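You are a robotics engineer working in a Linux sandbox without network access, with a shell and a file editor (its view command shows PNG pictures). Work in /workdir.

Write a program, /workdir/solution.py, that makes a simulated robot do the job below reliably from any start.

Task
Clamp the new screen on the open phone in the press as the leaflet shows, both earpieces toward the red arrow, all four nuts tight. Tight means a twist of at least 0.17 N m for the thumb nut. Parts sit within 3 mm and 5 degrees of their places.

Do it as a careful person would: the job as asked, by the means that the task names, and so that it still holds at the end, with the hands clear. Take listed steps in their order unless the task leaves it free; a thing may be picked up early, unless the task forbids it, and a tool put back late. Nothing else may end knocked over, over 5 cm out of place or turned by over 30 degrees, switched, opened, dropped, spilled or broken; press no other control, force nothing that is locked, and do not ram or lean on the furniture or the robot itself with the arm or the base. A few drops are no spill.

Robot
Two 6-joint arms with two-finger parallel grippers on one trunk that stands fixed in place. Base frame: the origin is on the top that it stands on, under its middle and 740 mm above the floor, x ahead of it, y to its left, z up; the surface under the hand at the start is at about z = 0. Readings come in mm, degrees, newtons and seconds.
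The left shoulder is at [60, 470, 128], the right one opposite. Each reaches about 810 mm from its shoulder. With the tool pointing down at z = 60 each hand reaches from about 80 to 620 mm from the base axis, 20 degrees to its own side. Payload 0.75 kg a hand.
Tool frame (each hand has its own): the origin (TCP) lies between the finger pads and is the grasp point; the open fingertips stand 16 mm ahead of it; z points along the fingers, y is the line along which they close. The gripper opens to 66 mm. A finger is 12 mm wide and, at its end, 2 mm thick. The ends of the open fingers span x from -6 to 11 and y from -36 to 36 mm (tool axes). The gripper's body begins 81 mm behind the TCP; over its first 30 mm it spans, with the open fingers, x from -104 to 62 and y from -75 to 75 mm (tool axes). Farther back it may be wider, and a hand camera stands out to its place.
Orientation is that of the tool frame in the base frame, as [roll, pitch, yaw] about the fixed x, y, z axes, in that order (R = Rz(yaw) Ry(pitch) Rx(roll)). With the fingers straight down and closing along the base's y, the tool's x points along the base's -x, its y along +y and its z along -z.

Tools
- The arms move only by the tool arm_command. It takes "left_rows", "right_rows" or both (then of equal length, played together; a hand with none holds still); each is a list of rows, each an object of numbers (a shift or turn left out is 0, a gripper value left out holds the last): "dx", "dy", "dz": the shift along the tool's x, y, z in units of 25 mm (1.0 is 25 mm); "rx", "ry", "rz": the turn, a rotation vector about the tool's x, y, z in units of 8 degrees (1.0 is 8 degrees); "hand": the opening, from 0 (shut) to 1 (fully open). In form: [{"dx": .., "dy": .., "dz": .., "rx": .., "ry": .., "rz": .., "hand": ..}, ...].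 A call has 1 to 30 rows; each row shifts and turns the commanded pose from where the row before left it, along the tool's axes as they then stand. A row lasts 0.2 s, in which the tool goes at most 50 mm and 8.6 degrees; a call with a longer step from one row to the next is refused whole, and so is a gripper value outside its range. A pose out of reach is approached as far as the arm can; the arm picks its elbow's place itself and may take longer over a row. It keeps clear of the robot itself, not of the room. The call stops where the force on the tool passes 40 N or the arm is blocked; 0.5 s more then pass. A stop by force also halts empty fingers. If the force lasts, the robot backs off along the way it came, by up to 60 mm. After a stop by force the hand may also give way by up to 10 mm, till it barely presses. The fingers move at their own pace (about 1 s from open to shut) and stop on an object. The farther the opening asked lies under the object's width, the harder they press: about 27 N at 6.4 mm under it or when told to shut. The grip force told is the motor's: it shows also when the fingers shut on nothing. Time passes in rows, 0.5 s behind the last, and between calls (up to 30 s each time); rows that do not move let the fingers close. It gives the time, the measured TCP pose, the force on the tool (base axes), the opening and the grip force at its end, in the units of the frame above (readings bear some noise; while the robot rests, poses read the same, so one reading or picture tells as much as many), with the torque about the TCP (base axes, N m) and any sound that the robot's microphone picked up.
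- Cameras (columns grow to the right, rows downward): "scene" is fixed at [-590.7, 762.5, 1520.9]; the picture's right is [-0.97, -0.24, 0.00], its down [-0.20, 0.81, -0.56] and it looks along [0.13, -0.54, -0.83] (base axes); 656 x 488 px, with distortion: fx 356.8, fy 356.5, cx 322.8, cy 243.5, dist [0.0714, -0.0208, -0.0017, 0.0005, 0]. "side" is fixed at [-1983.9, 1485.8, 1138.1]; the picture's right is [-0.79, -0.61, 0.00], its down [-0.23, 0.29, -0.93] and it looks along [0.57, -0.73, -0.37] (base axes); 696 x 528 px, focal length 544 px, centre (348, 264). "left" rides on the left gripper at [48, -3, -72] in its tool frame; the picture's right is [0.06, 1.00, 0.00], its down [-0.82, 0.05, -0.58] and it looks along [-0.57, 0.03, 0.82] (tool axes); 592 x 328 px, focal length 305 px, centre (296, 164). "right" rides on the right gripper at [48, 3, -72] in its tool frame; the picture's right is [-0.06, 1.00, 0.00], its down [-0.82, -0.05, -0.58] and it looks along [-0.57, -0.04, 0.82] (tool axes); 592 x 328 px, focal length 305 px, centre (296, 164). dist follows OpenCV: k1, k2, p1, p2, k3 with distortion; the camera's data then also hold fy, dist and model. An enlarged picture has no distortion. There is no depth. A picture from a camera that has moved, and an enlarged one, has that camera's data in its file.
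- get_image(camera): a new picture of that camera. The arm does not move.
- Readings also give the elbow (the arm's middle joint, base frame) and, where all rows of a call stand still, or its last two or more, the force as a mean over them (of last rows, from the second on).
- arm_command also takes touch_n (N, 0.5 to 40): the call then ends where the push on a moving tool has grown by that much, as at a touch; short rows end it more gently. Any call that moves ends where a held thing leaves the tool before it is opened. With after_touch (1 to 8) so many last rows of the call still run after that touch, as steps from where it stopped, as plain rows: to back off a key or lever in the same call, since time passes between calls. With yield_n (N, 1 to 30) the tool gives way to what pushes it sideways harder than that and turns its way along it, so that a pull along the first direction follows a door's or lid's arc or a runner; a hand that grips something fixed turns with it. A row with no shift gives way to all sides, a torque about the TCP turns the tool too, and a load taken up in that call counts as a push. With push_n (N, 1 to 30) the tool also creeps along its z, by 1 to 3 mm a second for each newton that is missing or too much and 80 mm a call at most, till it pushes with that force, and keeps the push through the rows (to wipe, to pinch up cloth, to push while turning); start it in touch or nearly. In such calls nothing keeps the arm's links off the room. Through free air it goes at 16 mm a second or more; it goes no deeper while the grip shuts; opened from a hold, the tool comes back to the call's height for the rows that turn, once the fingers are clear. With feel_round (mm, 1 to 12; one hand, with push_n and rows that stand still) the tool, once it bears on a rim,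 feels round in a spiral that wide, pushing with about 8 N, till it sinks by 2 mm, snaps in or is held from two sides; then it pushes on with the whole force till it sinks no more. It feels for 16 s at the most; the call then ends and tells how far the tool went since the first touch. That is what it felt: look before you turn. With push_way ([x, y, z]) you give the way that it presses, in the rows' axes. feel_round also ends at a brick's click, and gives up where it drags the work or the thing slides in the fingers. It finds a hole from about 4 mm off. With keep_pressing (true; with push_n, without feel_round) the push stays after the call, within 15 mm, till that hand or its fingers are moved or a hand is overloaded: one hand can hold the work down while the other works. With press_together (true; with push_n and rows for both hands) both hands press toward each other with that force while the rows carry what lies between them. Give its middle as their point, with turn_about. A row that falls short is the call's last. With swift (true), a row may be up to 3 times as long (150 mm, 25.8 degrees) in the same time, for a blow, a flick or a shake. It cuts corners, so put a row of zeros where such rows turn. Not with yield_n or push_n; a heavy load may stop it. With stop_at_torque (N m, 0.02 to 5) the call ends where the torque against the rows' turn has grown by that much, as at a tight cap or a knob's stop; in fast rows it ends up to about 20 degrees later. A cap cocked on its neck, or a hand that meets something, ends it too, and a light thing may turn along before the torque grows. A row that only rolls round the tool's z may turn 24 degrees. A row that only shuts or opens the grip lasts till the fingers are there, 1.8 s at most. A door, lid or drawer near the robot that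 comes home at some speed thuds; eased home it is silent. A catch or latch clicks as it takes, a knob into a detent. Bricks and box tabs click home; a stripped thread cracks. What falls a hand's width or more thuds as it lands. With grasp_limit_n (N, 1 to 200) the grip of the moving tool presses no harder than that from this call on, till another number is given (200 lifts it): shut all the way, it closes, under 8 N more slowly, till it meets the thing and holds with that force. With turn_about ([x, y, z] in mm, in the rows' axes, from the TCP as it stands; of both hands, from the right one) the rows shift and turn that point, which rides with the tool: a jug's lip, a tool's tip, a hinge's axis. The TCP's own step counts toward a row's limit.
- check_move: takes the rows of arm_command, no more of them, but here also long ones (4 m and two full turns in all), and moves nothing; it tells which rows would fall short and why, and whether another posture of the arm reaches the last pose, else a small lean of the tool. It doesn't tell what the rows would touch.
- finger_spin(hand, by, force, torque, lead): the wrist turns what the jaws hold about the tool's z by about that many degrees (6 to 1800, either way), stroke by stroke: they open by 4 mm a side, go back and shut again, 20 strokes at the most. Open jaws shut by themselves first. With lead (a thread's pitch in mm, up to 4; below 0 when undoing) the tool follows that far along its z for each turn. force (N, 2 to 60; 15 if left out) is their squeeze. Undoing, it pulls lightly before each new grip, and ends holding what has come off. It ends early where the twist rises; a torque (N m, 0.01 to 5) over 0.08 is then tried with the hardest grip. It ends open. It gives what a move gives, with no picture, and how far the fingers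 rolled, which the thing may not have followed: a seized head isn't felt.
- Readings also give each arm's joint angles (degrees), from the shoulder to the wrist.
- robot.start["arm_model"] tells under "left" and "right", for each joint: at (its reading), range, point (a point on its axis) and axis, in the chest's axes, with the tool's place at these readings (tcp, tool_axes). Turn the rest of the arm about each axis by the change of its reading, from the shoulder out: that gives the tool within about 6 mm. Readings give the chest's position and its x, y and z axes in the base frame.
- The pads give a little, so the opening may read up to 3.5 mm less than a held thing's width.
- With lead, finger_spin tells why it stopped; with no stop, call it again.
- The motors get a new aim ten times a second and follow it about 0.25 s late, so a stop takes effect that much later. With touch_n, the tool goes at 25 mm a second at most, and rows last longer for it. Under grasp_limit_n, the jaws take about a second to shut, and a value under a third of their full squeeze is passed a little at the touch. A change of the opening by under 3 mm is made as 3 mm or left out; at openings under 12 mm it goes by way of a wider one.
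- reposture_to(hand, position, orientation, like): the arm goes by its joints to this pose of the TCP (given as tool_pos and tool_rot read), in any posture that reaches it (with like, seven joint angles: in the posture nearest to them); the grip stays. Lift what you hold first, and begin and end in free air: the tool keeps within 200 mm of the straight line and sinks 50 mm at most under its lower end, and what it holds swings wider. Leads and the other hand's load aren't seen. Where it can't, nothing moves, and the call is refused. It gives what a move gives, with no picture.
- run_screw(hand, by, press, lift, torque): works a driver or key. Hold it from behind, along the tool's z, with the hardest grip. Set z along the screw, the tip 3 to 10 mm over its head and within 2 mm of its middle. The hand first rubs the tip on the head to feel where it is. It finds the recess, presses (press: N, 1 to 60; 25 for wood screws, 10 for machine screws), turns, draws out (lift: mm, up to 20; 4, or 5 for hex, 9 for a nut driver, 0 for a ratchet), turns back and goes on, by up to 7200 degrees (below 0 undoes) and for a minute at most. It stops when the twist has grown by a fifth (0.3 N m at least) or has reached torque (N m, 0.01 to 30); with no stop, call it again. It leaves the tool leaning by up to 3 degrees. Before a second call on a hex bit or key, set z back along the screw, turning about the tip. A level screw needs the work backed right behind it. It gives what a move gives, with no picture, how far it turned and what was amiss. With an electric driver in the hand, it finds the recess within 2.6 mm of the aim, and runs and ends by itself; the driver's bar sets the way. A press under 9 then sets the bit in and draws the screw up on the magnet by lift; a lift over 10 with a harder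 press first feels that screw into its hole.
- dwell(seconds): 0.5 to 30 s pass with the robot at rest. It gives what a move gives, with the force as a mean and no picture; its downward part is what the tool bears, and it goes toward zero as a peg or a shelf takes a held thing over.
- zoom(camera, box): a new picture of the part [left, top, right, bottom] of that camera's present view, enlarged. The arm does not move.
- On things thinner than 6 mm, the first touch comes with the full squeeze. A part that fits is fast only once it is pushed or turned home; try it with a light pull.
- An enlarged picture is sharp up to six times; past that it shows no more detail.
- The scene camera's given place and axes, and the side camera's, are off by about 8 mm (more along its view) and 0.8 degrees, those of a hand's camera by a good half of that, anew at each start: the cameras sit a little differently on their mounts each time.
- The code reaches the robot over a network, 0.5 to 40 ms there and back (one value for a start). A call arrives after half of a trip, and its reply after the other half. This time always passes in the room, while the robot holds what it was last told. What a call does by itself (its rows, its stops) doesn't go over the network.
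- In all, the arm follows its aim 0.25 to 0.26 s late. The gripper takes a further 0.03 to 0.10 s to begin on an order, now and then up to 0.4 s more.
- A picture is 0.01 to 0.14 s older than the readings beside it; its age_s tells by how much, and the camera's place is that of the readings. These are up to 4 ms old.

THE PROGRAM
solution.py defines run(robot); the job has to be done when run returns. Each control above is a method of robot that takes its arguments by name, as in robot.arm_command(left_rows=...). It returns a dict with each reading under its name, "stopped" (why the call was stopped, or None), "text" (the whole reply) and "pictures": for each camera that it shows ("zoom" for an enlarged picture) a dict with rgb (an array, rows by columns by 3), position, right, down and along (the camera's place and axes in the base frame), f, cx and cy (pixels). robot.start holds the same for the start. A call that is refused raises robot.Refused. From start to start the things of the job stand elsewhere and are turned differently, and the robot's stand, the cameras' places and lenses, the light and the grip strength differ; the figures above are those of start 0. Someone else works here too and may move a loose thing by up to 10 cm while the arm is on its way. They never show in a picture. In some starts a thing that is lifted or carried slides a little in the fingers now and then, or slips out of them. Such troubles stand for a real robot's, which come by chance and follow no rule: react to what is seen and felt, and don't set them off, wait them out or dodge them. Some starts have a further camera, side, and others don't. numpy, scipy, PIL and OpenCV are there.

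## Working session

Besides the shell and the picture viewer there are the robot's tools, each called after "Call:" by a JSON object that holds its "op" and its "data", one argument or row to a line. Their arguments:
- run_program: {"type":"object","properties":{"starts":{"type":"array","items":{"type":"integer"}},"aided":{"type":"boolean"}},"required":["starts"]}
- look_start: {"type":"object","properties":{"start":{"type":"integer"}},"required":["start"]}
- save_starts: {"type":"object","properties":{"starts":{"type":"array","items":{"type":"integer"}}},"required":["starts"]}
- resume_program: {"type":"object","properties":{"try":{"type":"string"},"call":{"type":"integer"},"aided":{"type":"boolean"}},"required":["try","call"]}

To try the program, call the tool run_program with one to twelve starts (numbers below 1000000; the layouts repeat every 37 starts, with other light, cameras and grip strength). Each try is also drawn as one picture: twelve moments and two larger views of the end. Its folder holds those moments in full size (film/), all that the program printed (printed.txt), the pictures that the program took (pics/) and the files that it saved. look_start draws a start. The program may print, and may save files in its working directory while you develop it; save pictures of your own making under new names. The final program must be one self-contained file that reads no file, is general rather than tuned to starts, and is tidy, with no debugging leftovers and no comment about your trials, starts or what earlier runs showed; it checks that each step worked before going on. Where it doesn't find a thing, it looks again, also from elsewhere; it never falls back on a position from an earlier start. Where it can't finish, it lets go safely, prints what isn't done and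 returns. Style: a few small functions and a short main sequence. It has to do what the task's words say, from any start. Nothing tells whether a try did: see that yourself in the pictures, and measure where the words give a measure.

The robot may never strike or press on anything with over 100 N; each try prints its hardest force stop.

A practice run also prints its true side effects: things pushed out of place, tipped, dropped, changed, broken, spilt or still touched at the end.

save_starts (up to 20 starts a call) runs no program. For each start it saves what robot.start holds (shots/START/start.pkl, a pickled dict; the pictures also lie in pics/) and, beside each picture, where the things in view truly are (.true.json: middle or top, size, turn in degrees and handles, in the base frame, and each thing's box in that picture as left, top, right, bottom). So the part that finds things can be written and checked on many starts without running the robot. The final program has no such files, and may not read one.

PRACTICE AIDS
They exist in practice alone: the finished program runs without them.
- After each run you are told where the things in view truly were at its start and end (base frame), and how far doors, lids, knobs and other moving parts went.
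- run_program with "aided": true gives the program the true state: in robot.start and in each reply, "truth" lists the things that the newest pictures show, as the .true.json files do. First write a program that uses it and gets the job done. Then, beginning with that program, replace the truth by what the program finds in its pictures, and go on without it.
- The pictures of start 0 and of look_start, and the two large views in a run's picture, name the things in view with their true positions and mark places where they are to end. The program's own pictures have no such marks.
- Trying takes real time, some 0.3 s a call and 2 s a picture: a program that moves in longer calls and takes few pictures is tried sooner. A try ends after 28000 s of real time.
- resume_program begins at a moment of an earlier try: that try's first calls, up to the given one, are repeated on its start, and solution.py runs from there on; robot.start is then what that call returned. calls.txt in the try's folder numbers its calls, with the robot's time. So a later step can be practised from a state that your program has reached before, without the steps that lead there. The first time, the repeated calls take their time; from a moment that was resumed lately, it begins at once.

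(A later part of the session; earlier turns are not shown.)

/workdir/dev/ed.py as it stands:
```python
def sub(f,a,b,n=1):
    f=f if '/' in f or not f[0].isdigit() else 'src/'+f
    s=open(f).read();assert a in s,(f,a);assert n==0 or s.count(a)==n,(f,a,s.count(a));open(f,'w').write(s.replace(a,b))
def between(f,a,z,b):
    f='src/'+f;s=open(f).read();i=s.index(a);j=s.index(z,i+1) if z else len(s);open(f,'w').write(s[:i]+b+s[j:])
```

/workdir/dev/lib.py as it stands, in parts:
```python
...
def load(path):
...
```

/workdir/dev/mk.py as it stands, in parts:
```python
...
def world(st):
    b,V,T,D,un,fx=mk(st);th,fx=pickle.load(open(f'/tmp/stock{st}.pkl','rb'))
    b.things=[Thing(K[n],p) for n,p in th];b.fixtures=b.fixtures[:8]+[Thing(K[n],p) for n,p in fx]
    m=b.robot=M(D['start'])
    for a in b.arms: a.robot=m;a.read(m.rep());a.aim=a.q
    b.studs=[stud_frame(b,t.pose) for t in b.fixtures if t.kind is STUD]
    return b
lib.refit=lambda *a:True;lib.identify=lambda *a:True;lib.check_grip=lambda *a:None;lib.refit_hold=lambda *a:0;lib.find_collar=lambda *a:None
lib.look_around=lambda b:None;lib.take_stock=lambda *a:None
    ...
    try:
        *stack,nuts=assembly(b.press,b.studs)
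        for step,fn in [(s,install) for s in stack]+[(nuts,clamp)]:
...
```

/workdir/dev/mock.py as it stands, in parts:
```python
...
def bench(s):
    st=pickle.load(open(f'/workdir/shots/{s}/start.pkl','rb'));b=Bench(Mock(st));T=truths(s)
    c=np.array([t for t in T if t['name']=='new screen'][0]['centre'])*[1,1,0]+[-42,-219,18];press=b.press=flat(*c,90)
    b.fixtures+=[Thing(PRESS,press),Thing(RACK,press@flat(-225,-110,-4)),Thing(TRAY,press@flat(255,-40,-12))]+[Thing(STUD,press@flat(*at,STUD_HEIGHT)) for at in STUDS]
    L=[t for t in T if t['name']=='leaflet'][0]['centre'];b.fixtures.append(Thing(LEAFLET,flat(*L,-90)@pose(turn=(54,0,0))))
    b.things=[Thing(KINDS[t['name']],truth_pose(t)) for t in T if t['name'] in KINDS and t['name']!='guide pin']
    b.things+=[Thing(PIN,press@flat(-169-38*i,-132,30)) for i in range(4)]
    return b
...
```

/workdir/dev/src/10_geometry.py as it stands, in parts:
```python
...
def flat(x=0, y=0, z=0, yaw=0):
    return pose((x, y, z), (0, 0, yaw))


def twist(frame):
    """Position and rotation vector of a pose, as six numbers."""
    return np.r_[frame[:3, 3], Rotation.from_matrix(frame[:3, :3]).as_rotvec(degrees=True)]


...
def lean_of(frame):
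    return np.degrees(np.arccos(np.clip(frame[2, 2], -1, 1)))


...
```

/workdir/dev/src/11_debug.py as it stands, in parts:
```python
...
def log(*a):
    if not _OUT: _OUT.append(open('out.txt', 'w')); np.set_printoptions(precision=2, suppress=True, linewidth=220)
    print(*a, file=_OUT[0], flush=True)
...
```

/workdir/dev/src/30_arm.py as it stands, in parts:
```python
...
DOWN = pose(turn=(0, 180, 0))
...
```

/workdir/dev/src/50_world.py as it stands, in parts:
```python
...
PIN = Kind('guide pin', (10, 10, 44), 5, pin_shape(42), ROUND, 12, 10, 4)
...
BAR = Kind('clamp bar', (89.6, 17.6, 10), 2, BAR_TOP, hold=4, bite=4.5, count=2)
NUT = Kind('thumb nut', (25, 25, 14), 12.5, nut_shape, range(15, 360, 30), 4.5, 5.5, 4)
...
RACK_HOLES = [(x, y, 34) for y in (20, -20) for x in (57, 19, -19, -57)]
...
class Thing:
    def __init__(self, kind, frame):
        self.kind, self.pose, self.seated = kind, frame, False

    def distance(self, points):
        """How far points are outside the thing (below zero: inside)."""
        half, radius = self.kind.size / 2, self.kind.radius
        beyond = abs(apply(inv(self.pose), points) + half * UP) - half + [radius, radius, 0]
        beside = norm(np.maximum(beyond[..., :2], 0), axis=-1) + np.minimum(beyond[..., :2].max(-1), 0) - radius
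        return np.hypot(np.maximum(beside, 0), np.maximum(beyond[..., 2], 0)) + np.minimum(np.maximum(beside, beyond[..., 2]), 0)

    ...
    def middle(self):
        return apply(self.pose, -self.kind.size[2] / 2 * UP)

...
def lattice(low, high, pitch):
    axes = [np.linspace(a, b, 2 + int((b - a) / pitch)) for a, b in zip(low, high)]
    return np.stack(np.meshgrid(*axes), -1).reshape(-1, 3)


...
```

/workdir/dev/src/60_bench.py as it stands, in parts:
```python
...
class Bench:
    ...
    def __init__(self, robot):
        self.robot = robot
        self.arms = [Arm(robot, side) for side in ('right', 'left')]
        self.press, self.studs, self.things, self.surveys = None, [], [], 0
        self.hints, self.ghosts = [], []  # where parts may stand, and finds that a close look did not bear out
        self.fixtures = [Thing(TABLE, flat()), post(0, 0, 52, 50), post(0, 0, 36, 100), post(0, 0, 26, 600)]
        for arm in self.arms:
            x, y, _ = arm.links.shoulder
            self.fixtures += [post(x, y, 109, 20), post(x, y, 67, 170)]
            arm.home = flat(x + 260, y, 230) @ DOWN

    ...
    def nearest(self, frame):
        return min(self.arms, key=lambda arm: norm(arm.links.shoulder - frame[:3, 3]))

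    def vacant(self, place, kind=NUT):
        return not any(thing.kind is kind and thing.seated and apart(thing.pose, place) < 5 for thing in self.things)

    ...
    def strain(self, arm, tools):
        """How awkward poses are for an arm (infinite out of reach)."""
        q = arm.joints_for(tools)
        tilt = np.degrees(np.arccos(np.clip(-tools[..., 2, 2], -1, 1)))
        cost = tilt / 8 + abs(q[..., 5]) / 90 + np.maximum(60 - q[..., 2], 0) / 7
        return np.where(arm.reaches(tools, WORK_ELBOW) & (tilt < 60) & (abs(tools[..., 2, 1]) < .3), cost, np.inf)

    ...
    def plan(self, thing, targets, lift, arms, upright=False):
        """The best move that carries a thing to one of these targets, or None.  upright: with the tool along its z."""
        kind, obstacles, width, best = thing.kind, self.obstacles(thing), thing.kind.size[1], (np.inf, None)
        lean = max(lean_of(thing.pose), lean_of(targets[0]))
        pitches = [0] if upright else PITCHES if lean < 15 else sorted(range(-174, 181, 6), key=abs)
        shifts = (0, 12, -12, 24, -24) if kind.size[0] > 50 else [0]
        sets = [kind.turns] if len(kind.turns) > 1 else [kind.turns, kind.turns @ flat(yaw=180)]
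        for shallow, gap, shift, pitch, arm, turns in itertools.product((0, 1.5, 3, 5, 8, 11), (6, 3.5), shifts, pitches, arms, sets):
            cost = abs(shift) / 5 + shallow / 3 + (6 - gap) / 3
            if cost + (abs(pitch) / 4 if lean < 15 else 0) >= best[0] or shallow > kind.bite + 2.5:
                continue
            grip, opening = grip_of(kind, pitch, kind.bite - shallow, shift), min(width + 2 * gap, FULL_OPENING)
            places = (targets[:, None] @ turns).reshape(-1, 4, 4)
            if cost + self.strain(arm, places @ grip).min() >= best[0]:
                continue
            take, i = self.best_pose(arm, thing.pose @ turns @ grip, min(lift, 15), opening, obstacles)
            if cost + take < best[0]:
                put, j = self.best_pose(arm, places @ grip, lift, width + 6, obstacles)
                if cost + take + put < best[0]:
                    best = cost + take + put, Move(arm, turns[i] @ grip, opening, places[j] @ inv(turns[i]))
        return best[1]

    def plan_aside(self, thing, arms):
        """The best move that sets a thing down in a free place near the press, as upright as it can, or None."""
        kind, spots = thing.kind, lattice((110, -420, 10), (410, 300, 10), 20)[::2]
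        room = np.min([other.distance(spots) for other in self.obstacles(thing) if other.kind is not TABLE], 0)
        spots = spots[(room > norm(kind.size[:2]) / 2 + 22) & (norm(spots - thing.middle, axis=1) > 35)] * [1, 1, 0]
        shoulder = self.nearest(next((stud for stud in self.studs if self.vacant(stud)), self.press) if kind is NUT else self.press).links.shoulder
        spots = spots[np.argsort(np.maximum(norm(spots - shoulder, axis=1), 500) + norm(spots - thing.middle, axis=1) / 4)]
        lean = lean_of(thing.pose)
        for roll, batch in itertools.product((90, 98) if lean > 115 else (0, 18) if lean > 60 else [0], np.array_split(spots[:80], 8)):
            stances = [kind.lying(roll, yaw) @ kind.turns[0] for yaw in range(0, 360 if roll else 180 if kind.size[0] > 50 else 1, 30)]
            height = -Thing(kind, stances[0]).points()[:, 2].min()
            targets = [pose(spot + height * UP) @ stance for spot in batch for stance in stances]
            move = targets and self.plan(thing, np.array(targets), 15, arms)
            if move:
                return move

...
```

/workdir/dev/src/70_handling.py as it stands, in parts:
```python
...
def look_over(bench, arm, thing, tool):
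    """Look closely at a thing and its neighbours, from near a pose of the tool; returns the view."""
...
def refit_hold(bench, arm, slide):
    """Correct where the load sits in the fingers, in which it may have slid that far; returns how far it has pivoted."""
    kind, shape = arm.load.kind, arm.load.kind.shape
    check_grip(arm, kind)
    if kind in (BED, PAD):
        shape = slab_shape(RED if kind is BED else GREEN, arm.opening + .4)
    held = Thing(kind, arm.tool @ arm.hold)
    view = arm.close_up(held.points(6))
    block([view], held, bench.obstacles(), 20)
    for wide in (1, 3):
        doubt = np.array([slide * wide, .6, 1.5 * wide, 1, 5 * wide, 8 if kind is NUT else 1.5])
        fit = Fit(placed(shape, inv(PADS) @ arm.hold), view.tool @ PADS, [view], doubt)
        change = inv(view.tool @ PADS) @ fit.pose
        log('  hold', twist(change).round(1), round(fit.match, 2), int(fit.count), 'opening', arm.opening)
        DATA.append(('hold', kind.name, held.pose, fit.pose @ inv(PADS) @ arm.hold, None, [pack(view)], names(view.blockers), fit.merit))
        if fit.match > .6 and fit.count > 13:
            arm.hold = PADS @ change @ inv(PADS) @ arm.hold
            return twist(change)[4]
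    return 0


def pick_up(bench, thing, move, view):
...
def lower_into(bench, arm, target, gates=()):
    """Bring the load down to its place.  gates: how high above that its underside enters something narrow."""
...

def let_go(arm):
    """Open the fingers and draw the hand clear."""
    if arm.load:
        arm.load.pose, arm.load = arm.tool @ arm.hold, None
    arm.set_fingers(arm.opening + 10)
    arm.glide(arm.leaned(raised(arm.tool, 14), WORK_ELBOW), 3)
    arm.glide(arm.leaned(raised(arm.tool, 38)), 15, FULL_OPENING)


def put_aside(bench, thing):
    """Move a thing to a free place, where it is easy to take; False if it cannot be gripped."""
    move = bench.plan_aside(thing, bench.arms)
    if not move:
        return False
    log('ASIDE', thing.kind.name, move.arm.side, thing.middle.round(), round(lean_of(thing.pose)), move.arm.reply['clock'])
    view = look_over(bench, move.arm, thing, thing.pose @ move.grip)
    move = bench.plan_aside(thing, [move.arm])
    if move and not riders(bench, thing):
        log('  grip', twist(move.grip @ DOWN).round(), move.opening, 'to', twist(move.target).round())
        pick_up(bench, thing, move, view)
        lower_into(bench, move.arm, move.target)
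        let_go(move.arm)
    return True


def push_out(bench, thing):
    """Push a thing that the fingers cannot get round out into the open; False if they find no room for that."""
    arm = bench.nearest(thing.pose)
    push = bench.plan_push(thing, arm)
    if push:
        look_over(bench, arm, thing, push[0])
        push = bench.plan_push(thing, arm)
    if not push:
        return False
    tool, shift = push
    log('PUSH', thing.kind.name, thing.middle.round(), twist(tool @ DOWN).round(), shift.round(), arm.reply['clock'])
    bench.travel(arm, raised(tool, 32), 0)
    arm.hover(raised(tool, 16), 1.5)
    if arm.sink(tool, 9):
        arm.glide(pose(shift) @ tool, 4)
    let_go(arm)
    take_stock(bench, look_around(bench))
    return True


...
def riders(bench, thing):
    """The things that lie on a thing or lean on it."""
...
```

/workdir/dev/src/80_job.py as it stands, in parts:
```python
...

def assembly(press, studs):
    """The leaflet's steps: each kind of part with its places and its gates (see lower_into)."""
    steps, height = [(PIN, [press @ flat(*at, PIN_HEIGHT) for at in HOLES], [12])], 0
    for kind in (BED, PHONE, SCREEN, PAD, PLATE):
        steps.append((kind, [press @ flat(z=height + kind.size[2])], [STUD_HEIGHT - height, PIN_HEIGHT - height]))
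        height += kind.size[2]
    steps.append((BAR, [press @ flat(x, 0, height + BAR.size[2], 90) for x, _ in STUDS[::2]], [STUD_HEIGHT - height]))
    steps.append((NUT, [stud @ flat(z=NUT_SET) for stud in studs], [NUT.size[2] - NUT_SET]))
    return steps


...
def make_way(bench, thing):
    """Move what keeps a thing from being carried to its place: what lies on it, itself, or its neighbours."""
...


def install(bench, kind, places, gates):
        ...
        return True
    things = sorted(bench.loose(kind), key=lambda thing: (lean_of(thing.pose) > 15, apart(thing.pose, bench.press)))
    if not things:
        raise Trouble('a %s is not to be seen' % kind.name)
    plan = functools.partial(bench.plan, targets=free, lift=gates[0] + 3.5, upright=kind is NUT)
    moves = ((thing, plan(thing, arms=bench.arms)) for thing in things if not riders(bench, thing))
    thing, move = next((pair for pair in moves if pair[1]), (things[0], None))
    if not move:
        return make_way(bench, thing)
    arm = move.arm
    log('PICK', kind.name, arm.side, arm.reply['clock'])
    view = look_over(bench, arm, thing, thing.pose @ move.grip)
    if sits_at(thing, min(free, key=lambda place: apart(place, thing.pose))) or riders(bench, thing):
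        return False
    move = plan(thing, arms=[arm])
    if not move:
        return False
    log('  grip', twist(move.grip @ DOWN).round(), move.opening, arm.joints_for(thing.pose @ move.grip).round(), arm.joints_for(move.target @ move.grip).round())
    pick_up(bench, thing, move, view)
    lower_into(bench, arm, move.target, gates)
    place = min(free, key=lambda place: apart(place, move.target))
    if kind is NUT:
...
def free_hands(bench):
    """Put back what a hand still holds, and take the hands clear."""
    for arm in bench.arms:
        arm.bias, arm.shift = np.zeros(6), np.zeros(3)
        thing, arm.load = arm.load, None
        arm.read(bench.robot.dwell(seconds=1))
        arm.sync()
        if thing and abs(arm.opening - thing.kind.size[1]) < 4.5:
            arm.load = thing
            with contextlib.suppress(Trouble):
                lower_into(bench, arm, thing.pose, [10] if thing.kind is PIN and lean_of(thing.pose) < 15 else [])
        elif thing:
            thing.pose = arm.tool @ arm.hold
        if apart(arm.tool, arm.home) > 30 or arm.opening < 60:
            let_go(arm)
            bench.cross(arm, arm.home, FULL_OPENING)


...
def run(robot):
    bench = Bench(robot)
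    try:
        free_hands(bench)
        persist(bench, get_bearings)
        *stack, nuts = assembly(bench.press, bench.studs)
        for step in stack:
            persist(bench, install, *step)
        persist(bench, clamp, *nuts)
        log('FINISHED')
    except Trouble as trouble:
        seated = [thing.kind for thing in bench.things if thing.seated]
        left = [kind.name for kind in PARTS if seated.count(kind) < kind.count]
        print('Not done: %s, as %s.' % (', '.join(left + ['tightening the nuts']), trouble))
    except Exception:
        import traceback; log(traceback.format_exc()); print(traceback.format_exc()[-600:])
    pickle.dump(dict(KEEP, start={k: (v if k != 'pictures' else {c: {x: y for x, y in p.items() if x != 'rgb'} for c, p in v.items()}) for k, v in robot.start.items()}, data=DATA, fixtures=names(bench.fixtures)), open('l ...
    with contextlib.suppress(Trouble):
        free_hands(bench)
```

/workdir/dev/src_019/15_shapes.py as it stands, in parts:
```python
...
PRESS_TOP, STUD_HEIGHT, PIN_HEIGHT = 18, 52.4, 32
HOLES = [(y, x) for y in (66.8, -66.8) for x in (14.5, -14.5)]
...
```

```bash
cd /workdir/dev; cat ed.py; grep -n "HOLES\|STUDS" src/*.py | head -20; cat h2.py | head -40; cat h3.py | head -40; grep -E "^TQ|^TOTAL|^UNDO|^FWD" ../runs/027_start5/out.txt | cut -c1-200 | tail -75
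```

```text
def sub(f,a,b,n=1):
    f=f if '/' in f or not f[0].isdigit() else 'src/'+f
    s=open(f).read();assert a in s,(f,a);assert n==0 or s.count(a)==n,(f,a,s.count(a));open(f,'w').write(s.replace(a,b))
def between(f,a,z,b):
    f='src/'+f;s=open(f).read();i=s.index(a);j=s.index(z,i+1) if z else len(s);open(f,'w').write(s[:i]+b+s[j:])
src/15_shapes.py:14:HOLES = [(y, x) for y in (66.8, -66.8) for x in (14.5, -14.5)]
src/15_shapes.py:15:STUDS = [(y, x) for y in (38.3, -38.3) for x in (32.8, -32.8)]
src/15_shapes.py:57:PRESS_MARKS = np.vstack([arc((*at, 0), 5.6, 14, DARK) for at in HOLES]
src/50_world.py:35:RACK_HOLES = [(x, y, 34) for y in (20, -20) for x in (57, 19, -19, -57)]
src/66_survey.py:71:    fixtures = [Thing(PRESS, press)] + [Thing(STUD, press @ flat(*at, STUD_HEIGHT)) for at in STUDS]
src/66_survey.py:75:    bench.hints = ([Thing(PIN, fixtures[-1].pose @ flat(*at)) for at in RACK_HOLES]
src/66_survey.py:76:                   + [Thing(PIN, press @ flat(*at, PIN_HEIGHT)) for at in HOLES])
src/80_job.py:7:    steps, height = [(PIN, [press @ flat(*at, PIN_HEIGHT) for at in HOLES], [12])], 0
src/80_job.py:11:    steps.append((BAR, [press @ flat(x, 0, height + BAR.size[2], 90) for x, _ in STUDS[::2]], [STUD_HEIGHT - height]))
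import re,sys,numpy as np
for s in sys.argv[2:]:
    L=open(f'/workdir/runs/{sys.argv[1]}_start{s}/out.txt').read().split('\n');N={};prev=None;und=None;fw=None
    key=lambda l:tuple(int(float(v)/20) for v in re.search(r'\[([-\d.]+), ([-\d.]+),',l).groups())
    def get(l):
        p=np.array([float(v) for v in re.search(r'\[([-\d.]+), ([-\d.]+),',l).groups()])
        for k in N:
            if np.linalg.norm(p-k)<10:return N[k]
        N[tuple(p)]=dict(t=[]);return N[tuple(p)]
    for l in L:
        if l.startswith('CATCH') and 'None' not in l: get(l)['y0']=float(l.split()[1])
        if l.startswith('UNDO'): und=[float(v) for v in l.split('op')[0].split()[1:]]
        if l.startswith('FWD'): fw=[float(v) for v in l.split('op')[0].split()[1:]]
        if l.startswith('TOTAL tight') and 'unknown' not in l: get(l)['t'].append(int(l.split()[2]));get(l)['y']=float(l.split()[4])
        if l.startswith('TOTAL probe') and 'unknown' not in l: get(l).update(u=und,f=fw,p=int(l.split()[2]))
    print('==',s)
    for k,n in N.items():
        if 'u' in n: print('  ',np.array(k),'y0',n.get('y0'),'yend',n['y'],n['t'][3:][:8],'..',n['t'][-1],'probe',n['p'],'undo',np.array(n['u']).reshape(5,4).mean(1).round(2),'fwd',n['f'][-7:])
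import re,sys,numpy as np
for s in sys.argv[2:]:
    L=open(f'/workdir/runs/{sys.argv[1]}_start{s}/out.txt').read().split('\n');print('==',s);K=[]
    for l in L:
        if l.startswith('TQ'): tq=l
        if l.startswith('TOTAL tight') and 'unknown' not in l:
            p=np.array([float(v) for v in re.search(r'\[([-\d.]+), ([-\d.]+),',l).groups()])
            if not any(np.linalg.norm(p-k)<10 for k in K):K.append(p)
            i=[np.linalg.norm(p-k)<10 for k in K].index(True);t=int(l.split()[2])
            if t>2100: print('ABCD'[i],t,'c'+l.split('corr ')[1].split()[0],' '.join(x.replace(':0.',':').replace(':-0.',':-') for x in tq.split('op')[0].split()[1:]))
TOTAL tight 1977 yaw 4.0 [185.0, -94.0, 69.0] 0 corr 1 flats 1 h 5.90 1617.2
TQ 9:0.04 17:0.06 27:0.07 36:0.02 45:0.03 54:0.06 63:0.06 72:0.03 81:0.04 90:0.05 op 22.4 22.4 False
TOTAL tight 1976 yaw 5.0 [251.0, -18.0, 69.0] 0 corr -1 flats 0 h 5.90 1645.2
TQ 8:0.07 17:0.12 26:0.09 36:0.08 45:0.09 54:0.04 63:0.07 72:0.09 80:0.07 89:0.11 op 22.2 22.2 False
TOTAL tight 1984 yaw 26.0 [251.0, -94.0, 69.0] 0 corr -0 flats -0 h 5.90 1672.9
TQ 9:0.02 18:-0.02 27:0.11 36:0.11 45:0.07 54:0.07 62:0.04 72:0.09 81:0.11 90:0.13 op 22.2 22.2 False
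TOTAL tight 1984 yaw 116.0 [185.0, -18.0, 69.0] 0 corr 0 flats 0 h 5.90 1694.5
TQ 8:0.13 18:0.02 27:0.02 36:0.06 45:0.02 53:0.06 63:0.10 72:0.10 80:0.16 90:0.06 op 22.2 22.2 False
TOTAL tight 2066 yaw -85.0 [185.0, -94.0, 69.0] 0 corr -1 flats 0 h 5.65 1715.0
TQ 8:0.06 17:0.05 26:0.08 35:0.08 44:0.11 53:0.10 62:0.11 71:0.14 80:0.14 89:0.10 op 22.4 22.2 False
TOTAL tight 2066 yaw -85.0 [251.0, -18.0, 69.0] 0 corr 1 flats 1 h 5.66 1743.0
TQ 9:0.05 18:0.10 26:0.11 35:0.13 44:0.10 53:0.14 62:0.16 71:0.12 80:0.23 88:0.19 op 22.2 22.2 False
TOTAL tight 2072 yaw -62.0 [251.0, -94.0, 69.0] 0 corr 0 flats -0 h 5.66 1770.3
TQ 8:0.09 17:0.10 26:0.14 36:0.06 44:0.05 53:0.13 62:0.07 71:0.04 81:0.05 89:0.13 op 22.2 22.2 False
TOTAL tight 2073 yaw 27.0 [185.0, -18.0, 69.0] 0 corr -0 flats -0 h 5.66 1790.9
TQ 8:0.09 18:0.10 27:0.11 36:0.12 44:0.18 53:0.15 63:0.13 71:0.16 80:0.13 89:0.26 op 22.2 22.2 False
TOTAL tight 2154 yaw -173.0 [185.0, -94.0, 69.0] 0 corr -1 flats -1 h 5.41 1811.8
TQ 9:0.09 17:0.07 26:0.06 35:0.05 44:0.09 53:0.06 62:0.09 71:0.09 80:0.14 89:0.15 op 22.2 22.2 False
TOTAL tight 2154 yaw -173.0 [251.0, -18.0, 69.0] 0 corr -1 flats -0 h 5.41 1837.4
TQ 9:0.10 17:0.11 26:0.15 35:0.16 44:0.17 53:0.18 62:0.19 71:0.14 80:0.24 87:0.20 op 22.2 22.4 False
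TOTAL tight 2141 yaw -131.0 [251.0, -94.0, 69.0] 0 corr -18 flats -1 h 5.42 1871.8
TQ 8:0.10 18:0.07 27:0.10 35:0.12 44:0.08 53:0.10 62:0.09 71:0.14 80:0.18 89:0.13 op 22.2 22.2 False
TOTAL tight 2163 yaw -63.0 [185.0, -18.0, 69.0] 0 corr 1 flats 1 h 5.41 1894.8
TQ 8:0.19 17:0.17 25:0.24 33:0.24 40:0.35 46:0.37 50:0.26 57:0.34 63:0.31 69:0.31 75:0.32 80:0.35 86:0.35 91:0.27 op 22.2 22.6 False
TOTAL tight 2192 yaw 149.0 [185.0, -94.0, 69.0] 0 corr -53 flats -20 h 5.40 1932.0
TQ 8:0.17 17:0.18 26:0.22 34:0.23 41:0.25 49:0.26 56:0.29 62:0.36 67:0.34 72:0.35 77:0.38 82:0.37 87:0.33 op 22.2 23.2 False
TOTAL tight 2229 yaw 112.0 [251.0, -18.0, 69.0] 0 corr -12 flats -12 h 5.40 1962.2
TQ 8:0.20 16:0.24 24:0.27 31:0.29 37:0.27 44:0.35 49:0.39 53:0.36 58:0.36 63:0.40 67:0.39 op 22.4 23.2 True
TOTAL tight 2196 yaw 174.0 [251.0, -94.0, 69.0] 0 corr -12 flats -7 h 5.40 1990.4
TQ 8:0.08 18:0.09 27:0.07 35:0.10 44:0.13 53:0.15 62:0.21 70:0.27 77:0.27 84:0.28 90:0.36 op 22.2 22.2 False
TOTAL tight 2253 yaw -153.0 [185.0, -18.0, 69.0] 0 corr -0 flats 1 h 5.40 2011.7
TQ 8:0.28 14:0.41 18:0.44 21:0.45 24:0.45 27:0.43 30:0.48 32:0.48 36:0.33 41:0.45 44:0.34 49:0.46 op 22.4 23.2 True
TOTAL tight 2230 yaw 111.0 [185.0, -94.0, 69.0] 0 corr -11 flats -7 h 5.40 2041.0
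TQ 7:0.40 12:0.39 16:0.41 op 22.4 23.2 True
TOTAL tight 2229 yaw 112.0 [251.0, -18.0, 69.0] 0 corr -16 flats -5 h 5.40 2063.0
TQ 7:0.42 11:0.40 15:0.47 op 22.4 23.2 True
TOTAL tight 2201 yaw 169.0 [251.0, -94.0, 69.0] 0 corr -10 flats -5 h 5.40 2103.5
TQ 8:0.23 16:0.24 23:0.38 28:0.30 34:0.37 38:0.43 41:0.45 44:0.44 48:0.42 51:0.47 54:0.42 57:0.53 op 22.4 22.4 True
TOTAL tight 2304 yaw 156.0 [185.0, -18.0, 69.0] 0 corr -6 flats 1 h 5.40 2125.3
TQ 8:0.33 13:0.43 16:0.38 21:0.40 24:0.38 29:0.41 33:0.30 39:0.52 op 22.8 22.4 True
TOTAL tight 2256 yaw 85.0 [185.0, -94.0, 69.0] 0 corr -13 flats 3 h 5.40 2150.2
TQ 8:0.17 16:0.51 op 22.6 22.4 True
TOTAL tight 2229 yaw 112.0 [251.0, -18.0, 69.0] 0 corr -16 flats 2 h 5.40 2172.8
TQ 7:0.46 10:0.49 op 22.8 23.6 True
TOTAL tight 2200 yaw 170.0 [251.0, -94.0, 69.0] 0 corr -11 flats -10 h 5.40 2186.2
TQ 7:0.41 11:0.44 14:0.46 17:0.44 20:0.49 22:0.52 op 22.4 22.6 True
TOTAL tight 2320 yaw 140.0 [185.0, -18.0, 69.0] 0 corr -6 flats 0 h 5.40 2203.8
TQ 7:0.41 11:0.50 14:0.47 16:0.48 19:0.43 op 22.4 23.2 True
TOTAL tight 2260 yaw 81.0 [185.0, -94.0, 69.0] 0 corr -15 flats -6 h 5.40 2219.7
TQ 7:0.53 op 22.4 22.6 True
TOTAL tight 2228 yaw 113.0 [251.0, -18.0, 69.0] 0 corr -8 flats 0 h 5.40 2239.2
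TQ 7:0.38 11:0.44 15:0.34 20:0.47 op 22.6 23.4 True
TOTAL tight 2200 yaw 170.0 [251.0, -94.0, 69.0] 0 corr -20 flats -7 h 5.40 2268.1
TQ 7:0.42 11:0.43 op 22.2 23.2 True
TOTAL tight 2320 yaw 140.0 [185.0, -18.0, 69.0] 0 corr -11 flats -4 h 5.40 2288.8
TQ 7:0.45 op 22.6 23.4 True
TOTAL tight 2260 yaw 81.0 [185.0, -94.0, 69.0] 0 corr -7 flats -6 h 5.40 2309.4
TQ 7:0.43 11:0.44 op 22.2 23.0 True
TOTAL tight 2229 yaw 112.0 [251.0, -18.0, 69.0] 0 corr -10 flats -3 h 5.40 2337.4
TQ 7:0.40 op 22.8 23.6 True
TOTAL tight 2200 yaw 170.0 [251.0, -94.0, 69.0] 0 corr -7 flats -9 h 5.40 2358.4
TQ 8:0.41 11:0.46 op 22.4 23.2 True
TOTAL tight 2324 yaw 136.0 [185.0, -18.0, 68.0] 0 corr -7 flats -5 h 5.40 2379.2
UNDO -0.18 -0.17 -0.13 -0.14 -0.19 -0.11 -0.15 -0.13 -0.16 -0.1 -0.15 -0.15 -0.09 -0.12 -0.08 -0.08 -0.13 -0.05 -0.09 -0.15 op 22.4 q6 -12
FWD 0.05 0.05 0.07 0.05 0.09 0.06 0.16 0.16 0.18 0.13 0.12 0.21 0.27 0.59 op 22.4 q6 27
TOTAL probe 2229 yaw 112.0 [251.0, -18.0, 69.0] 0 corr 0 flats -3 h 5.40 2424.2
UNDO -0.06 -0.14 -0.23 -0.24 -0.29 -0.32 -0.33 -0.39 -0.37 -0.32 -0.31 -0.28 -0.31 -0.39 -0.35 -0.31 -0.24 -0.29 -0.25 -0.27 op 22.4 q6 -18
FWD 0.16 0.2 0.37 0.37 0.39 0.34 0.3 0.4 0.45 0.42 0.47 op 22.4 q6 12
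TOTAL probe 2256 yaw 85.0 [185.0, -94.0, 69.0] 0 corr 4 flats -2 h 5.42 2459.4
UNDO 0.04 -0.18 -0.2 -0.3 -0.32 -0.41 -0.4 -0.36 -0.4 -0.35 -0.4 -0.36 -0.33 -0.35 -0.33 -0.31 -0.32 -0.33 -0.32 -0.28 op 22.4 q6 3
FWD 0.17 0.36 0.32 0.37 0.32 0.36 0.38 0.44 0.41 0.47 op 22.4 q6 30
TOTAL probe 2313 yaw 147.0 [185.0, -18.0, 69.0] 0 corr 1 flats -5 h 5.43 2499.7
UNDO -0.42 -0.39 -0.51 -0.37 -0.46 -0.31 -0.48 -0.44 -0.36 -0.43 -0.39 -0.44 -0.35 -0.41 -0.29 -0.38 -0.23 -0.16 -0.25 -0.14 op 23.0 q6 -41
FWD 0.17 0.38 0.36 0.36 0.36 0.34 0.49 op 21.2 q6 -22
TOTAL probe 2184 yaw -174.0 [251.0, -94.0, 69.0] 0 corr 5 flats 13 h 5.46 2545.6
```

```bash
cd /workdir/dev; python3 h2.py 027 0 1 2 5 7 9 11 13 14 15 16 19 | cut -c1-220
```

```text
== 0
   [185. -94.] y0 93.0 yend 8.0 [2145, 2221, 2237, 2245, 2244, 2240, 2229, 2226] .. 2245 probe 2245 undo [-0.08 -0.2  -0.21 -0.18 -0.24] fwd [0.22, 0.2, 0.31, 0.16, 0.32, 0.41, 0.61]
   [185. -18.] y0 57.0 yend -126.0 [2161, 2246, 2282, 2324, 2322, 2306, 2276, 2269] .. 2343 probe 2342 undo [-0.16 -0.38 -0.37 -0.32 -0.27] fwd [0.4, 0.4, 0.4, 0.41, 0.45, 0.39, 0.5]
   [251. -18.] y0 -176.0 yend 129.0 [2152, 2215, 2215, 2215, 2215, 2215, 2215, 2204] .. 2215 probe 2215 undo [-0.07 -0.09 -0.06 -0.06 -0.07] fwd [0.03, 0.02, 0.05, 0.02, 0.02, 0.45, 0.49]
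   [251. -94.] y0 -152.0 yend 141.0 [2155, 2200, 2234, 2241, 2227, 2217, 2192, 2187] .. 2227 probe 2197 undo [-0.37 -0.41 -0.4  -0.37 -0.35] fwd [0.35, 0.44, 0.3, 0.41, 0.41, 0.39, 0.46]
== 1
   [401.  82.] y0 -119.0 yend -158.0 [2152, 2199, 2197, 2199, 2199, 2199] .. 2199 probe 2199 undo [-0.09 -0.1  -0.07 -0.07 -0.05] fwd [0.09, 0.09, 0.11, 0.1, 0.35, 0.41, 0.48]
   [335.   6.] y0 -153.0 yend 98.0 [2162, 2248, 2257, 2269, 2269, 2269] .. 2269 probe 2269 undo [-0.38 -0.33 -0.34 -0.28 -0.23] fwd [0.37, 0.37, 0.36, 0.42, 0.41, 0.45, 0.55]
   [335.  82.] y0 89.0 yend -58.0 [2162, 2249, 2289, 2294, 2306, 2307] .. 2307 probe 2300 undo [-0.35 -0.31 -0.34 -0.27 -0.24] fwd [0.3, 0.41, 0.42, 0.42, 0.44, 0.45, 0.47]
   [401.   6.] y0 150.0 yend 72.0 [2155, 2236, 2237, 2237, 2238, 2238] .. 2238 probe 2217 undo [-0.28 -0.5  -0.48 -0.46 -0.41] fwd [0.1, 0.26, 0.32, 0.35, 0.45, 0.45, 0.49]
== 2
   [401. -94.] y0 179.0 yend 15.0 [2164, 2253, 2323, 2324] .. 2324 probe 2298 undo [-0.48 -0.44 -0.39 -0.36 -0.31] fwd [0.11, 0.22, 0.39, 0.37, 0.34, 0.4, 0.46]
   [335. -94.] y0 -153.0 yend 73.0 [2163, 2253, 2294, 2294] .. 2294 probe 2294 undo [-0.17 -0.14 -0.12 -0.13 -0.08] fwd [0.19, 0.11, 0.12, 0.23, 0.28, 0.43, 0.63]
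   [335. -18.] y0 -63.0 yend 161.0 [2161, 2247, 2295, 2296] .. 2296 probe 2279 undo [-0.37 -0.35 -0.31 -0.29 -0.25] fwd [0.34, 0.35, 0.32, 0.36, 0.4, 0.38, 0.46]
   [401. -18.] y0 61.0 yend -36.0 [2154, 2240, 2257, 2257] .. 2257 probe 2257 undo [-0.1  -0.08 -0.09 -0.06 -0.08] fwd [0.04, 0.08, 0.08, 0.09, 0.11, 0.34, 0.5]
== 5
   [185. -18.] y0 -60.0 yend 136.0 [2163, 2253, 2304, 2320, 2320, 2324] .. 2324 probe 2313 undo [-0.16 -0.37 -0.38 -0.33 -0.31] fwd [0.37, 0.32, 0.36, 0.38, 0.44, 0.41, 0.47]
   [185. -94.] y0 -179.0 yend 81.0 [2154, 2192, 2230, 2256, 2260, 2260] .. 2260 probe 2256 undo [-0.17 -0.33 -0.32 -0.34 -0.26] fwd [0.39, 0.34, 0.3, 0.4, 0.45, 0.42, 0.47]
   [251. -18.] y0 -179.0 yend 112.0 [2154, 2229, 2229, 2229, 2228, 2229] .. 2229 probe 2229 undo [-0.16 -0.14 -0.14 -0.09 -0.11] fwd [0.16, 0.18, 0.13, 0.12, 0.21, 0.27, 0.59]
   [251. -94.] y0 -150.0 yend 170.0 [2141, 2196, 2201, 2200, 2200, 2200] .. 2200 probe 2184 undo [-0.42 -0.42 -0.4  -0.36 -0.2 ] fwd [0.17, 0.38, 0.36, 0.36, 0.36, 0.34, 0.49]
== 7
   [335.   6.] y0 -60.0 yend -146.0 [2162, 2246, 2246, 2246, 2246, 2246] .. 2246 probe 2246 undo [-0.22 -0.27 -0.26 -0.27 -0.23] fwd [0.29, 0.29, 0.33, 0.32, 0.32, 0.36, 0.57]
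   [401.  82.] y0 -118.0 yend -152.0 [2155, 2194, 2194, 2194, 2194, 2194] .. 2194 probe 2194 undo [-0.06 -0.05 -0.06 -0.06 -0.09] fwd [0.02, 0.06, 0.06, 0.08, 0.07, 0.36, 0.5]
   [335.  82.] y0 91.0 yend -48.0 [2165, 2254, 2281, 2285, 2296, 2299] .. 2299 probe 2274 undo [-0.38 -0.38 -0.35 -0.32 -0.25] fwd [0.16, 0.3, 0.27, 0.35, 0.43, 0.37, 0.47]
   [401.   6.] y0 118.0 yend 43.0 [2067, 2154, 2235, 2235, 2235, 2235] .. 2235 probe 2222 undo [-0.32 -0.58 -0.55 -0.54 -0.5 ] fwd [0.16, 0.12, 0.12, 0.11, 0.15, 0.32, 0.49]
== 9
   [185.  32.] y0 0.0 yend -169.0 [2157, 2247, 2326, 2329] .. 2329 probe 2321 undo [-0.41 -0.39 -0.36 -0.33 -0.3 ] fwd [0.39, 0.38, 0.4, 0.45, 0.41, 0.43, 0.48]
   [185. -44.] y0 59.0 yend -60.0 [2158, 2251, 2279, 2279] .. 2279 probe 2279 undo [-0.14 -0.08 -0.09 -0.1  -0.04] fwd [0.12, 0.21, 0.19, 0.17, 0.18, 0.39, 0.57]
   [251. -44.] y0 -120.0 yend 74.0 [2157, 2246, 2325, 2326] .. 2326 probe 2297 undo [-0.42 -0.55 -0.52 -0.43 -0.44] fwd [0.08, 0.16, 0.37, 0.38, 0.58]
   [251.  32.] y0 -150.0 yend 93.0 [2160, 2246, 2277, 2277] .. 2277 probe 2277 undo [-0.12 -0.09 -0.05 -0.06 -0.05] fwd [0.1, 0.18, 0.18, 0.21, 0.23, 0.4, 0.49]
== 11
   [185. -18.] y0 30.0 yend -89.0 [2164, 2253, 2279, 2279] .. 2279 probe 2279 undo [-0.24 -0.24 -0.26 -0.2  -0.13] fwd [0.3, 0.3, 0.26, 0.34, 0.34, 0.41, 0.47]
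   [185. -94.] y0 -31.0 yend 174.0 [2163, 2250, 2315, 2315] .. 2315 probe 2315 undo [-0.16 -0.22 -0.18 -0.14 -0.12] fwd [0.21, 0.24, 0.18, 0.24, 0.29, 0.32, 0.46]
   [251. -18.] y0 -39.0 yend -145.0 [2156, 2243, 2266, 2266] .. 2266 probe 2266 undo [-0.12 -0.08 -0.09 -0.06 -0.03] fwd [0.05, 0.1, 0.12, 0.13, 0.13, 0.35, 0.49]
   [251. -94.] y0 120.0 yend -40.0 [2163, 2252, 2318, 2320] .. 2320 probe 2306 undo [-0.26 -0.44 -0.4  -0.37 -0.32] fwd [0.37, 0.39, 0.39, 0.38, 0.41, 0.45, 0.46]
== 13
   [401. -94.] y0 -118.0 yend 82.0 [2153, 2243, 2320, 2320] .. 2320 probe 2305 undo [-0.43 -0.42 -0.39 -0.35 -0.32] fwd [0.42, 0.41, 0.43, 0.45, 0.4, 0.41, 0.48]
   [335. -94.] y0 -90.0 yend 131.0 [2163, 2250, 2299, 2299] .. 2299 probe 2299 undo [-0.12 -0.08 -0.1  -0.09 -0.1 ] fwd [0.12, 0.14, 0.12, 0.16, 0.27, 0.39, 0.54]
   [335. -18.] y0 117.0 yend -23.0 [2160, 2247, 2299, 2300] .. 2300 probe 2284 undo [-0.38 -0.36 -0.37 -0.32 -0.28] fwd [0.33, 0.38, 0.41, 0.42, 0.38, 0.45, 0.49]
   [401. -18.] y0 -89.0 yend 161.0 [2164, 2250, 2270, 2270] .. 2270 probe 2270 undo [-0.14 -0.09 -0.1  -0.09 -0.08] fwd [0.14, 0.14, 0.14, 0.12, 0.13, 0.38, 0.54]
== 14
   [185.  32.] y0 -89.0 yend 155.0 [2155, 2243, 2275, 2276, 2276] .. 2276 probe 2275 undo [-0.37 -0.36 -0.33 -0.27 -0.27] fwd [0.39, 0.39, 0.38, 0.4, 0.45, 0.41, 0.5]
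   [251.  32.] y0 179.0 yend 107.0 [2159, 2229, 2231, 2232, 2232] .. 2232 probe 2232 undo [-0.06 -0.05 -0.04 -0.03 -0.06] fwd [0.13, 0.09, 0.07, 0.06, 0.25, 0.43, 0.51]
   [185. -44.] y0 -179.0 yend 101.0 [2143, 2207, 2240, 2240, 2240] .. 2240 probe 2240 undo [-0.05 -0.07 -0.07 -0.06 -0.03] fwd [0.06, 0.11, 0.05, 0.14, 0.18, 0.14, 0.5]
   [251. -44.] y0 -88.0 yend -164.0 [2121, 2177, 2236, 2236, 2236] .. 2236 probe 2236 undo [-0.22 -0.24 -0.23 -0.2  -0.14] fwd [0.32, 0.33, 0.33, 0.3, 0.35, 0.39, 0.49]
== 15
   [201. -18.] y0 -30.0 yend -117.0 [2156, 2242, 2247, 2247] .. 2247 probe 2247 undo [-0.1  -0.12 -0.11 -0.06 -0.06] fwd [0.04, 0.06, 0.05, 0.11, 0.11, 0.08, 0.51]
   [135. -94.] y0 150.0 yend 28.0 [2157, 2242, 2282, 2282] .. 2282 probe 2282 undo [-0.09 -0.1  -0.13 -0.09 -0.08] fwd [0.1, 0.1, 0.15, 0.11, 0.24, 0.42, 0.53]
   [135. -18.] y0 120.0 yend -34.0 [2164, 2253, 2313, 2314] .. 2314 probe 2309 undo [-0.37 -0.39 -0.32 -0.27 -0.27] fwd [0.34, 0.38, 0.41, 0.36, 0.43, 0.42, 0.48]
   [201. -94.] y0 -36.0 yend 176.0 [2159, 2245, 2308, 2308] .. 2308 probe 2283 undo [-0.45 -0.43 -0.41 -0.44 -0.34] fwd [0.04, 0.22, 0.32, 0.39, 0.36, 0.41, 0.51]
== 16
   [185.  32.] y0 -121.0 yend 92.0 [2160, 2247, 2307, 2307] .. 2307 probe 2287 undo [-0.43 -0.38 -0.37 -0.35 -0.33] fwd [0.36, 0.36, 0.37, 0.44, 0.35, 0.41, 0.46]
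   [185. -44.] y0 92.0 yend -4.0 [2158, 2244, 2256, 2256] .. 2256 probe 2256 undo [-0.1  -0.1  -0.09 -0.08 -0.09] fwd [0.09, 0.1, 0.09, 0.08, 0.08, 0.27, 0.46]
   [251. -44.] y0 -31.0 yend -99.0 [2159, 2228, 2228, 2228] .. 2228 probe 2228 undo [-0.24 -0.23 -0.19 -0.16 -0.12] fwd [0.17, 0.16, 0.23, 0.26, 0.25, 0.42, 0.59]
   [251.  32.] y0 150.0 yend 95.0 [2160, 2215, 2215, 2215] .. 2215 probe 2215 undo [-0.07 -0.08 -0.05 -0.07 -0.08] fwd [0.1, 0.13, 0.08, 0.08, 0.14, 0.32, 0.48]
== 19
   [401. -94.] y0 -180.0 yend 125.0 [2127, 2173, 2215, 2215] .. 2215 probe 2195 undo [-0.43 -0.42 -0.4  -0.36 -0.32] fwd [0.29, 0.38, 0.45, 0.42, 0.45, 0.44, 0.5]
   [335. -94.] y0 120.0 yend 53.0 [2116, 2186, 2227, 2227] .. 2227 probe 2227 undo [-0.27 -0.34 -0.35 -0.29 -0.24] fwd [0.4, 0.35, 0.4, 0.4, 0.4, 0.31, 0.54]
   [335. -18.] y0 -60.0 yend 178.0 [2163, 2252, 2282, 2282] .. 2282 probe 2282 undo [-0.27 -0.26 -0.24 -0.22 -0.17] fwd [0.28, 0.32, 0.34, 0.37, 0.38, 0.4, 0.57]
   [401. -18.] y0 -30.0 yend -128.0 [2158, 2225, 2257, 2258] .. 2258 probe 2258 undo [-0.15 -0.22 -0.18 -0.16 -0.13] fwd [0.23, 0.29, 0.3, 0.34, 0.34, 0.44, 0.59]
```

```bash
cd /workdir/dev; cat > e40.py <<'EOF'
from ed import *
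# shallower grips
sub('60_bench.py',"itertools.product((0, 1.5, 3, 5, 8, 11), (6, 3.5)","itertools.product((0, 1.5, 3, 5, 6, 8, 11), (6, 3.5)")
sub('60_bench.py',"or shallow > kind.bite + 2.5:","or kind.hold + kind.bite - shallow < 1.4:")
# hand-over
sub('60_bench.py','''    def plan_aside(self, thing, arms):
        """The best move that sets a thing down in a free place near the press, as upright as it can, or None."""
        kind, spots = thing.kind, lattice((110, -420, 10), (410, 300, 10), 20)[::2]
''','''    def far_over(self, move):
        """Whether a move stretches its arm far over to the other arm's side."""
        return move.arm is not self.nearest(move.target) and self.strain(move.arm, move.target @ move.grip) > 2.8

    def plan_aside(self, thing, arms, goal):
        """The best move that sets a thing down in a free place on its way to a goal, as upright as it can, or None."""
        kind, spots, lean = thing.kind, lattice((110, -420, 10), (410, 300, 10), 20)[::2], lean_of(thing.pose)
        if kind is PIN and lean < 15:
            holes = [hole for hole in self.holes if all(other.distance(hole[:3, 3]) > 3 for other in self.things)]
            return self.plan(thing, np.array(holes), 15, arms) if holes else None
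''')
sub('60_bench.py','''        shoulder = self.nearest(next((stud for stud in self.studs if self.vacant(stud)), self.press) if kind is NUT else self.press).links.shoulder
''','''        shoulder = self.nearest(goal).links.shoulder
''')
sub('60_bench.py','''        lean = lean_of(thing.pose)
        for roll, batch''','''        for roll, batch''')
sub('60_bench.py',"self.press, self.studs, self.things, self.surveys = None, [], [], 0","self.press, self.holes, self.studs, self.things, self.surveys = None, [], [], [], 0")
sub('50_world.py',"        self.kind, self.pose, self.seated = kind, frame, False\n","        self.kind, self.pose, self.seated, self.handed_over = kind, frame, False, False\n")
sub('66_survey.py','''    bench.hints = ([Thing(PIN, fixtures[-1].pose @ flat(*at)) for at in RACK_HOLES]
                   + [Thing(PIN, press @ flat(*at, PIN_HEIGHT)) for at in HOLES])
''','''    rack = fixtures[-1].pose
    bench.holes = sorted((press @ flat(*at, PIN_HEIGHT) for at in HOLES), key=lambda hole: -abs(hole - rack)[1, 3])
    bench.hints = [Thing(PIN, hole) for hole in [rack @ flat(*at) for at in RACK_HOLES] + bench.holes]
''')
between('70_handling.py','def put_aside','def push_out','''def put_aside(bench, thing, goal=None):
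    """Move a thing to a free place, from where it is easy to take to its goal; False if it cannot be gripped."""
    if goal is None:
        goal = next((stud for stud in bench.studs if thing.kind is NUT and bench.vacant(stud)), bench.press)
    move = bench.plan_aside(thing, bench.arms, goal)
    if not move:
        return False
    log('ASIDE', thing.kind.name, move.arm.side, thing.middle.round(), round(lean_of(thing.pose)), move.arm.reply['clock'])
    view = look_over(bench, move.arm, thing, thing.pose @ move.grip)
    move = bench.plan_aside(thing, [move.arm], goal)
    if move and not riders(bench, thing):
        log('  grip', twist(move.grip @ DOWN).round(), move.opening, 'to', twist(move.target).round())
        pick_up(bench, thing, move, view)
        set_down(bench, move.arm, move.target)
        let_go(move.arm)
    return True


''')
sub('70_handling.py','''def let_go(arm):''','''def set_down(bench, arm, target):
    """Bring the load down to where it can wait, which for an upright pin is a hole."""
    lower_into(bench, arm, target, [PIN_DEPTH] if arm.load.kind is PIN and lean_of(target) < 15 else [])


def let_go(arm):''')
sub('70_handling.py',"        if fit.match > .6 and fit.count > 13:","        if fit.match > .55 + .05 * wide and fit.count > 13:")
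sub('80_job.py',"lower_into(bench, arm, thing.pose, [10] if thing.kind is PIN and lean_of(thing.pose) < 15 else [])","set_down(bench, arm, thing.pose)")
sub('80_job.py','''def assembly(press, studs):''','''def assembly(press, holes, studs):''')
sub('80_job.py',"steps, height = [(PIN, [press @ flat(*at, PIN_HEIGHT) for at in HOLES], [12])], 0","steps, height = [(PIN, holes[:2], [PIN_DEPTH]), (PIN, holes[2:], [PIN_DEPTH])], 0")
sub('80_job.py',"assembly(bench.press, bench.studs)","assembly(bench.press, bench.holes, bench.studs)")
sub('80_job.py','''        return make_way(bench, thing)
''','''        return make_way(bench, thing)
    if kind in (PIN, BAR) and bench.far_over(move) and not thing.handed_over:
        thing.handed_over = True
        if put_aside(bench, thing, move.target):
            return False
''')
sub('mk.py',"assembly(b.press,b.studs)","assembly(b.press,b.holes,b.studs)")
sub('mk.py',"    return b\n","    b.holes=sorted((b.press @ flat(*at, PIN_HEIGHT) for at in HOLES), key=lambda hole: -hole[1, 3])\n    return b\n")
EOF
python3 e40.py; sed -n 8,20p src/15_shapes.py; grep -n "PIN_HEIGHT" src/15_shapes.py
```

```text
ANY, DARK = np.zeros(3), np.ones(3) / 3
RED, GREEN, BLUE, YELLOW = np.array([[-1, .5, .5], [.5, -1, .5], [.7, 0, -.7], [-.5, -.5, 1]])
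WOOD = np.array([-.7, 0, .7])
UP = np.array([0, 0, 1.])

PRESS_TOP, STUD_HEIGHT, PIN_HEIGHT = 18, 52.4, 32
HOLES = [(y, x) for y in (66.8, -66.8) for x in (14.5, -14.5)]
STUDS = [(y, x) for y in (38.3, -38.3) for x in (32.8, -32.8)]
SCREWS = [(y, x) for y in (90, -90) for x in (50, -50)]
ARROW = np.array([[80, -16, 1.5], [96, 0, 1.5], [80, 16, 1.5]])
FINGER_HULL = np.array([[x, y, z] for z, xs, ys in ((17, (-7, 9), (-.5, 3)), (-45, (-36, 28), (-1, 22)))
                        for x in xs for y in ys], float)

13:PRESS_TOP, STUD_HEIGHT, PIN_HEIGHT = 18, 52.4, 32
```

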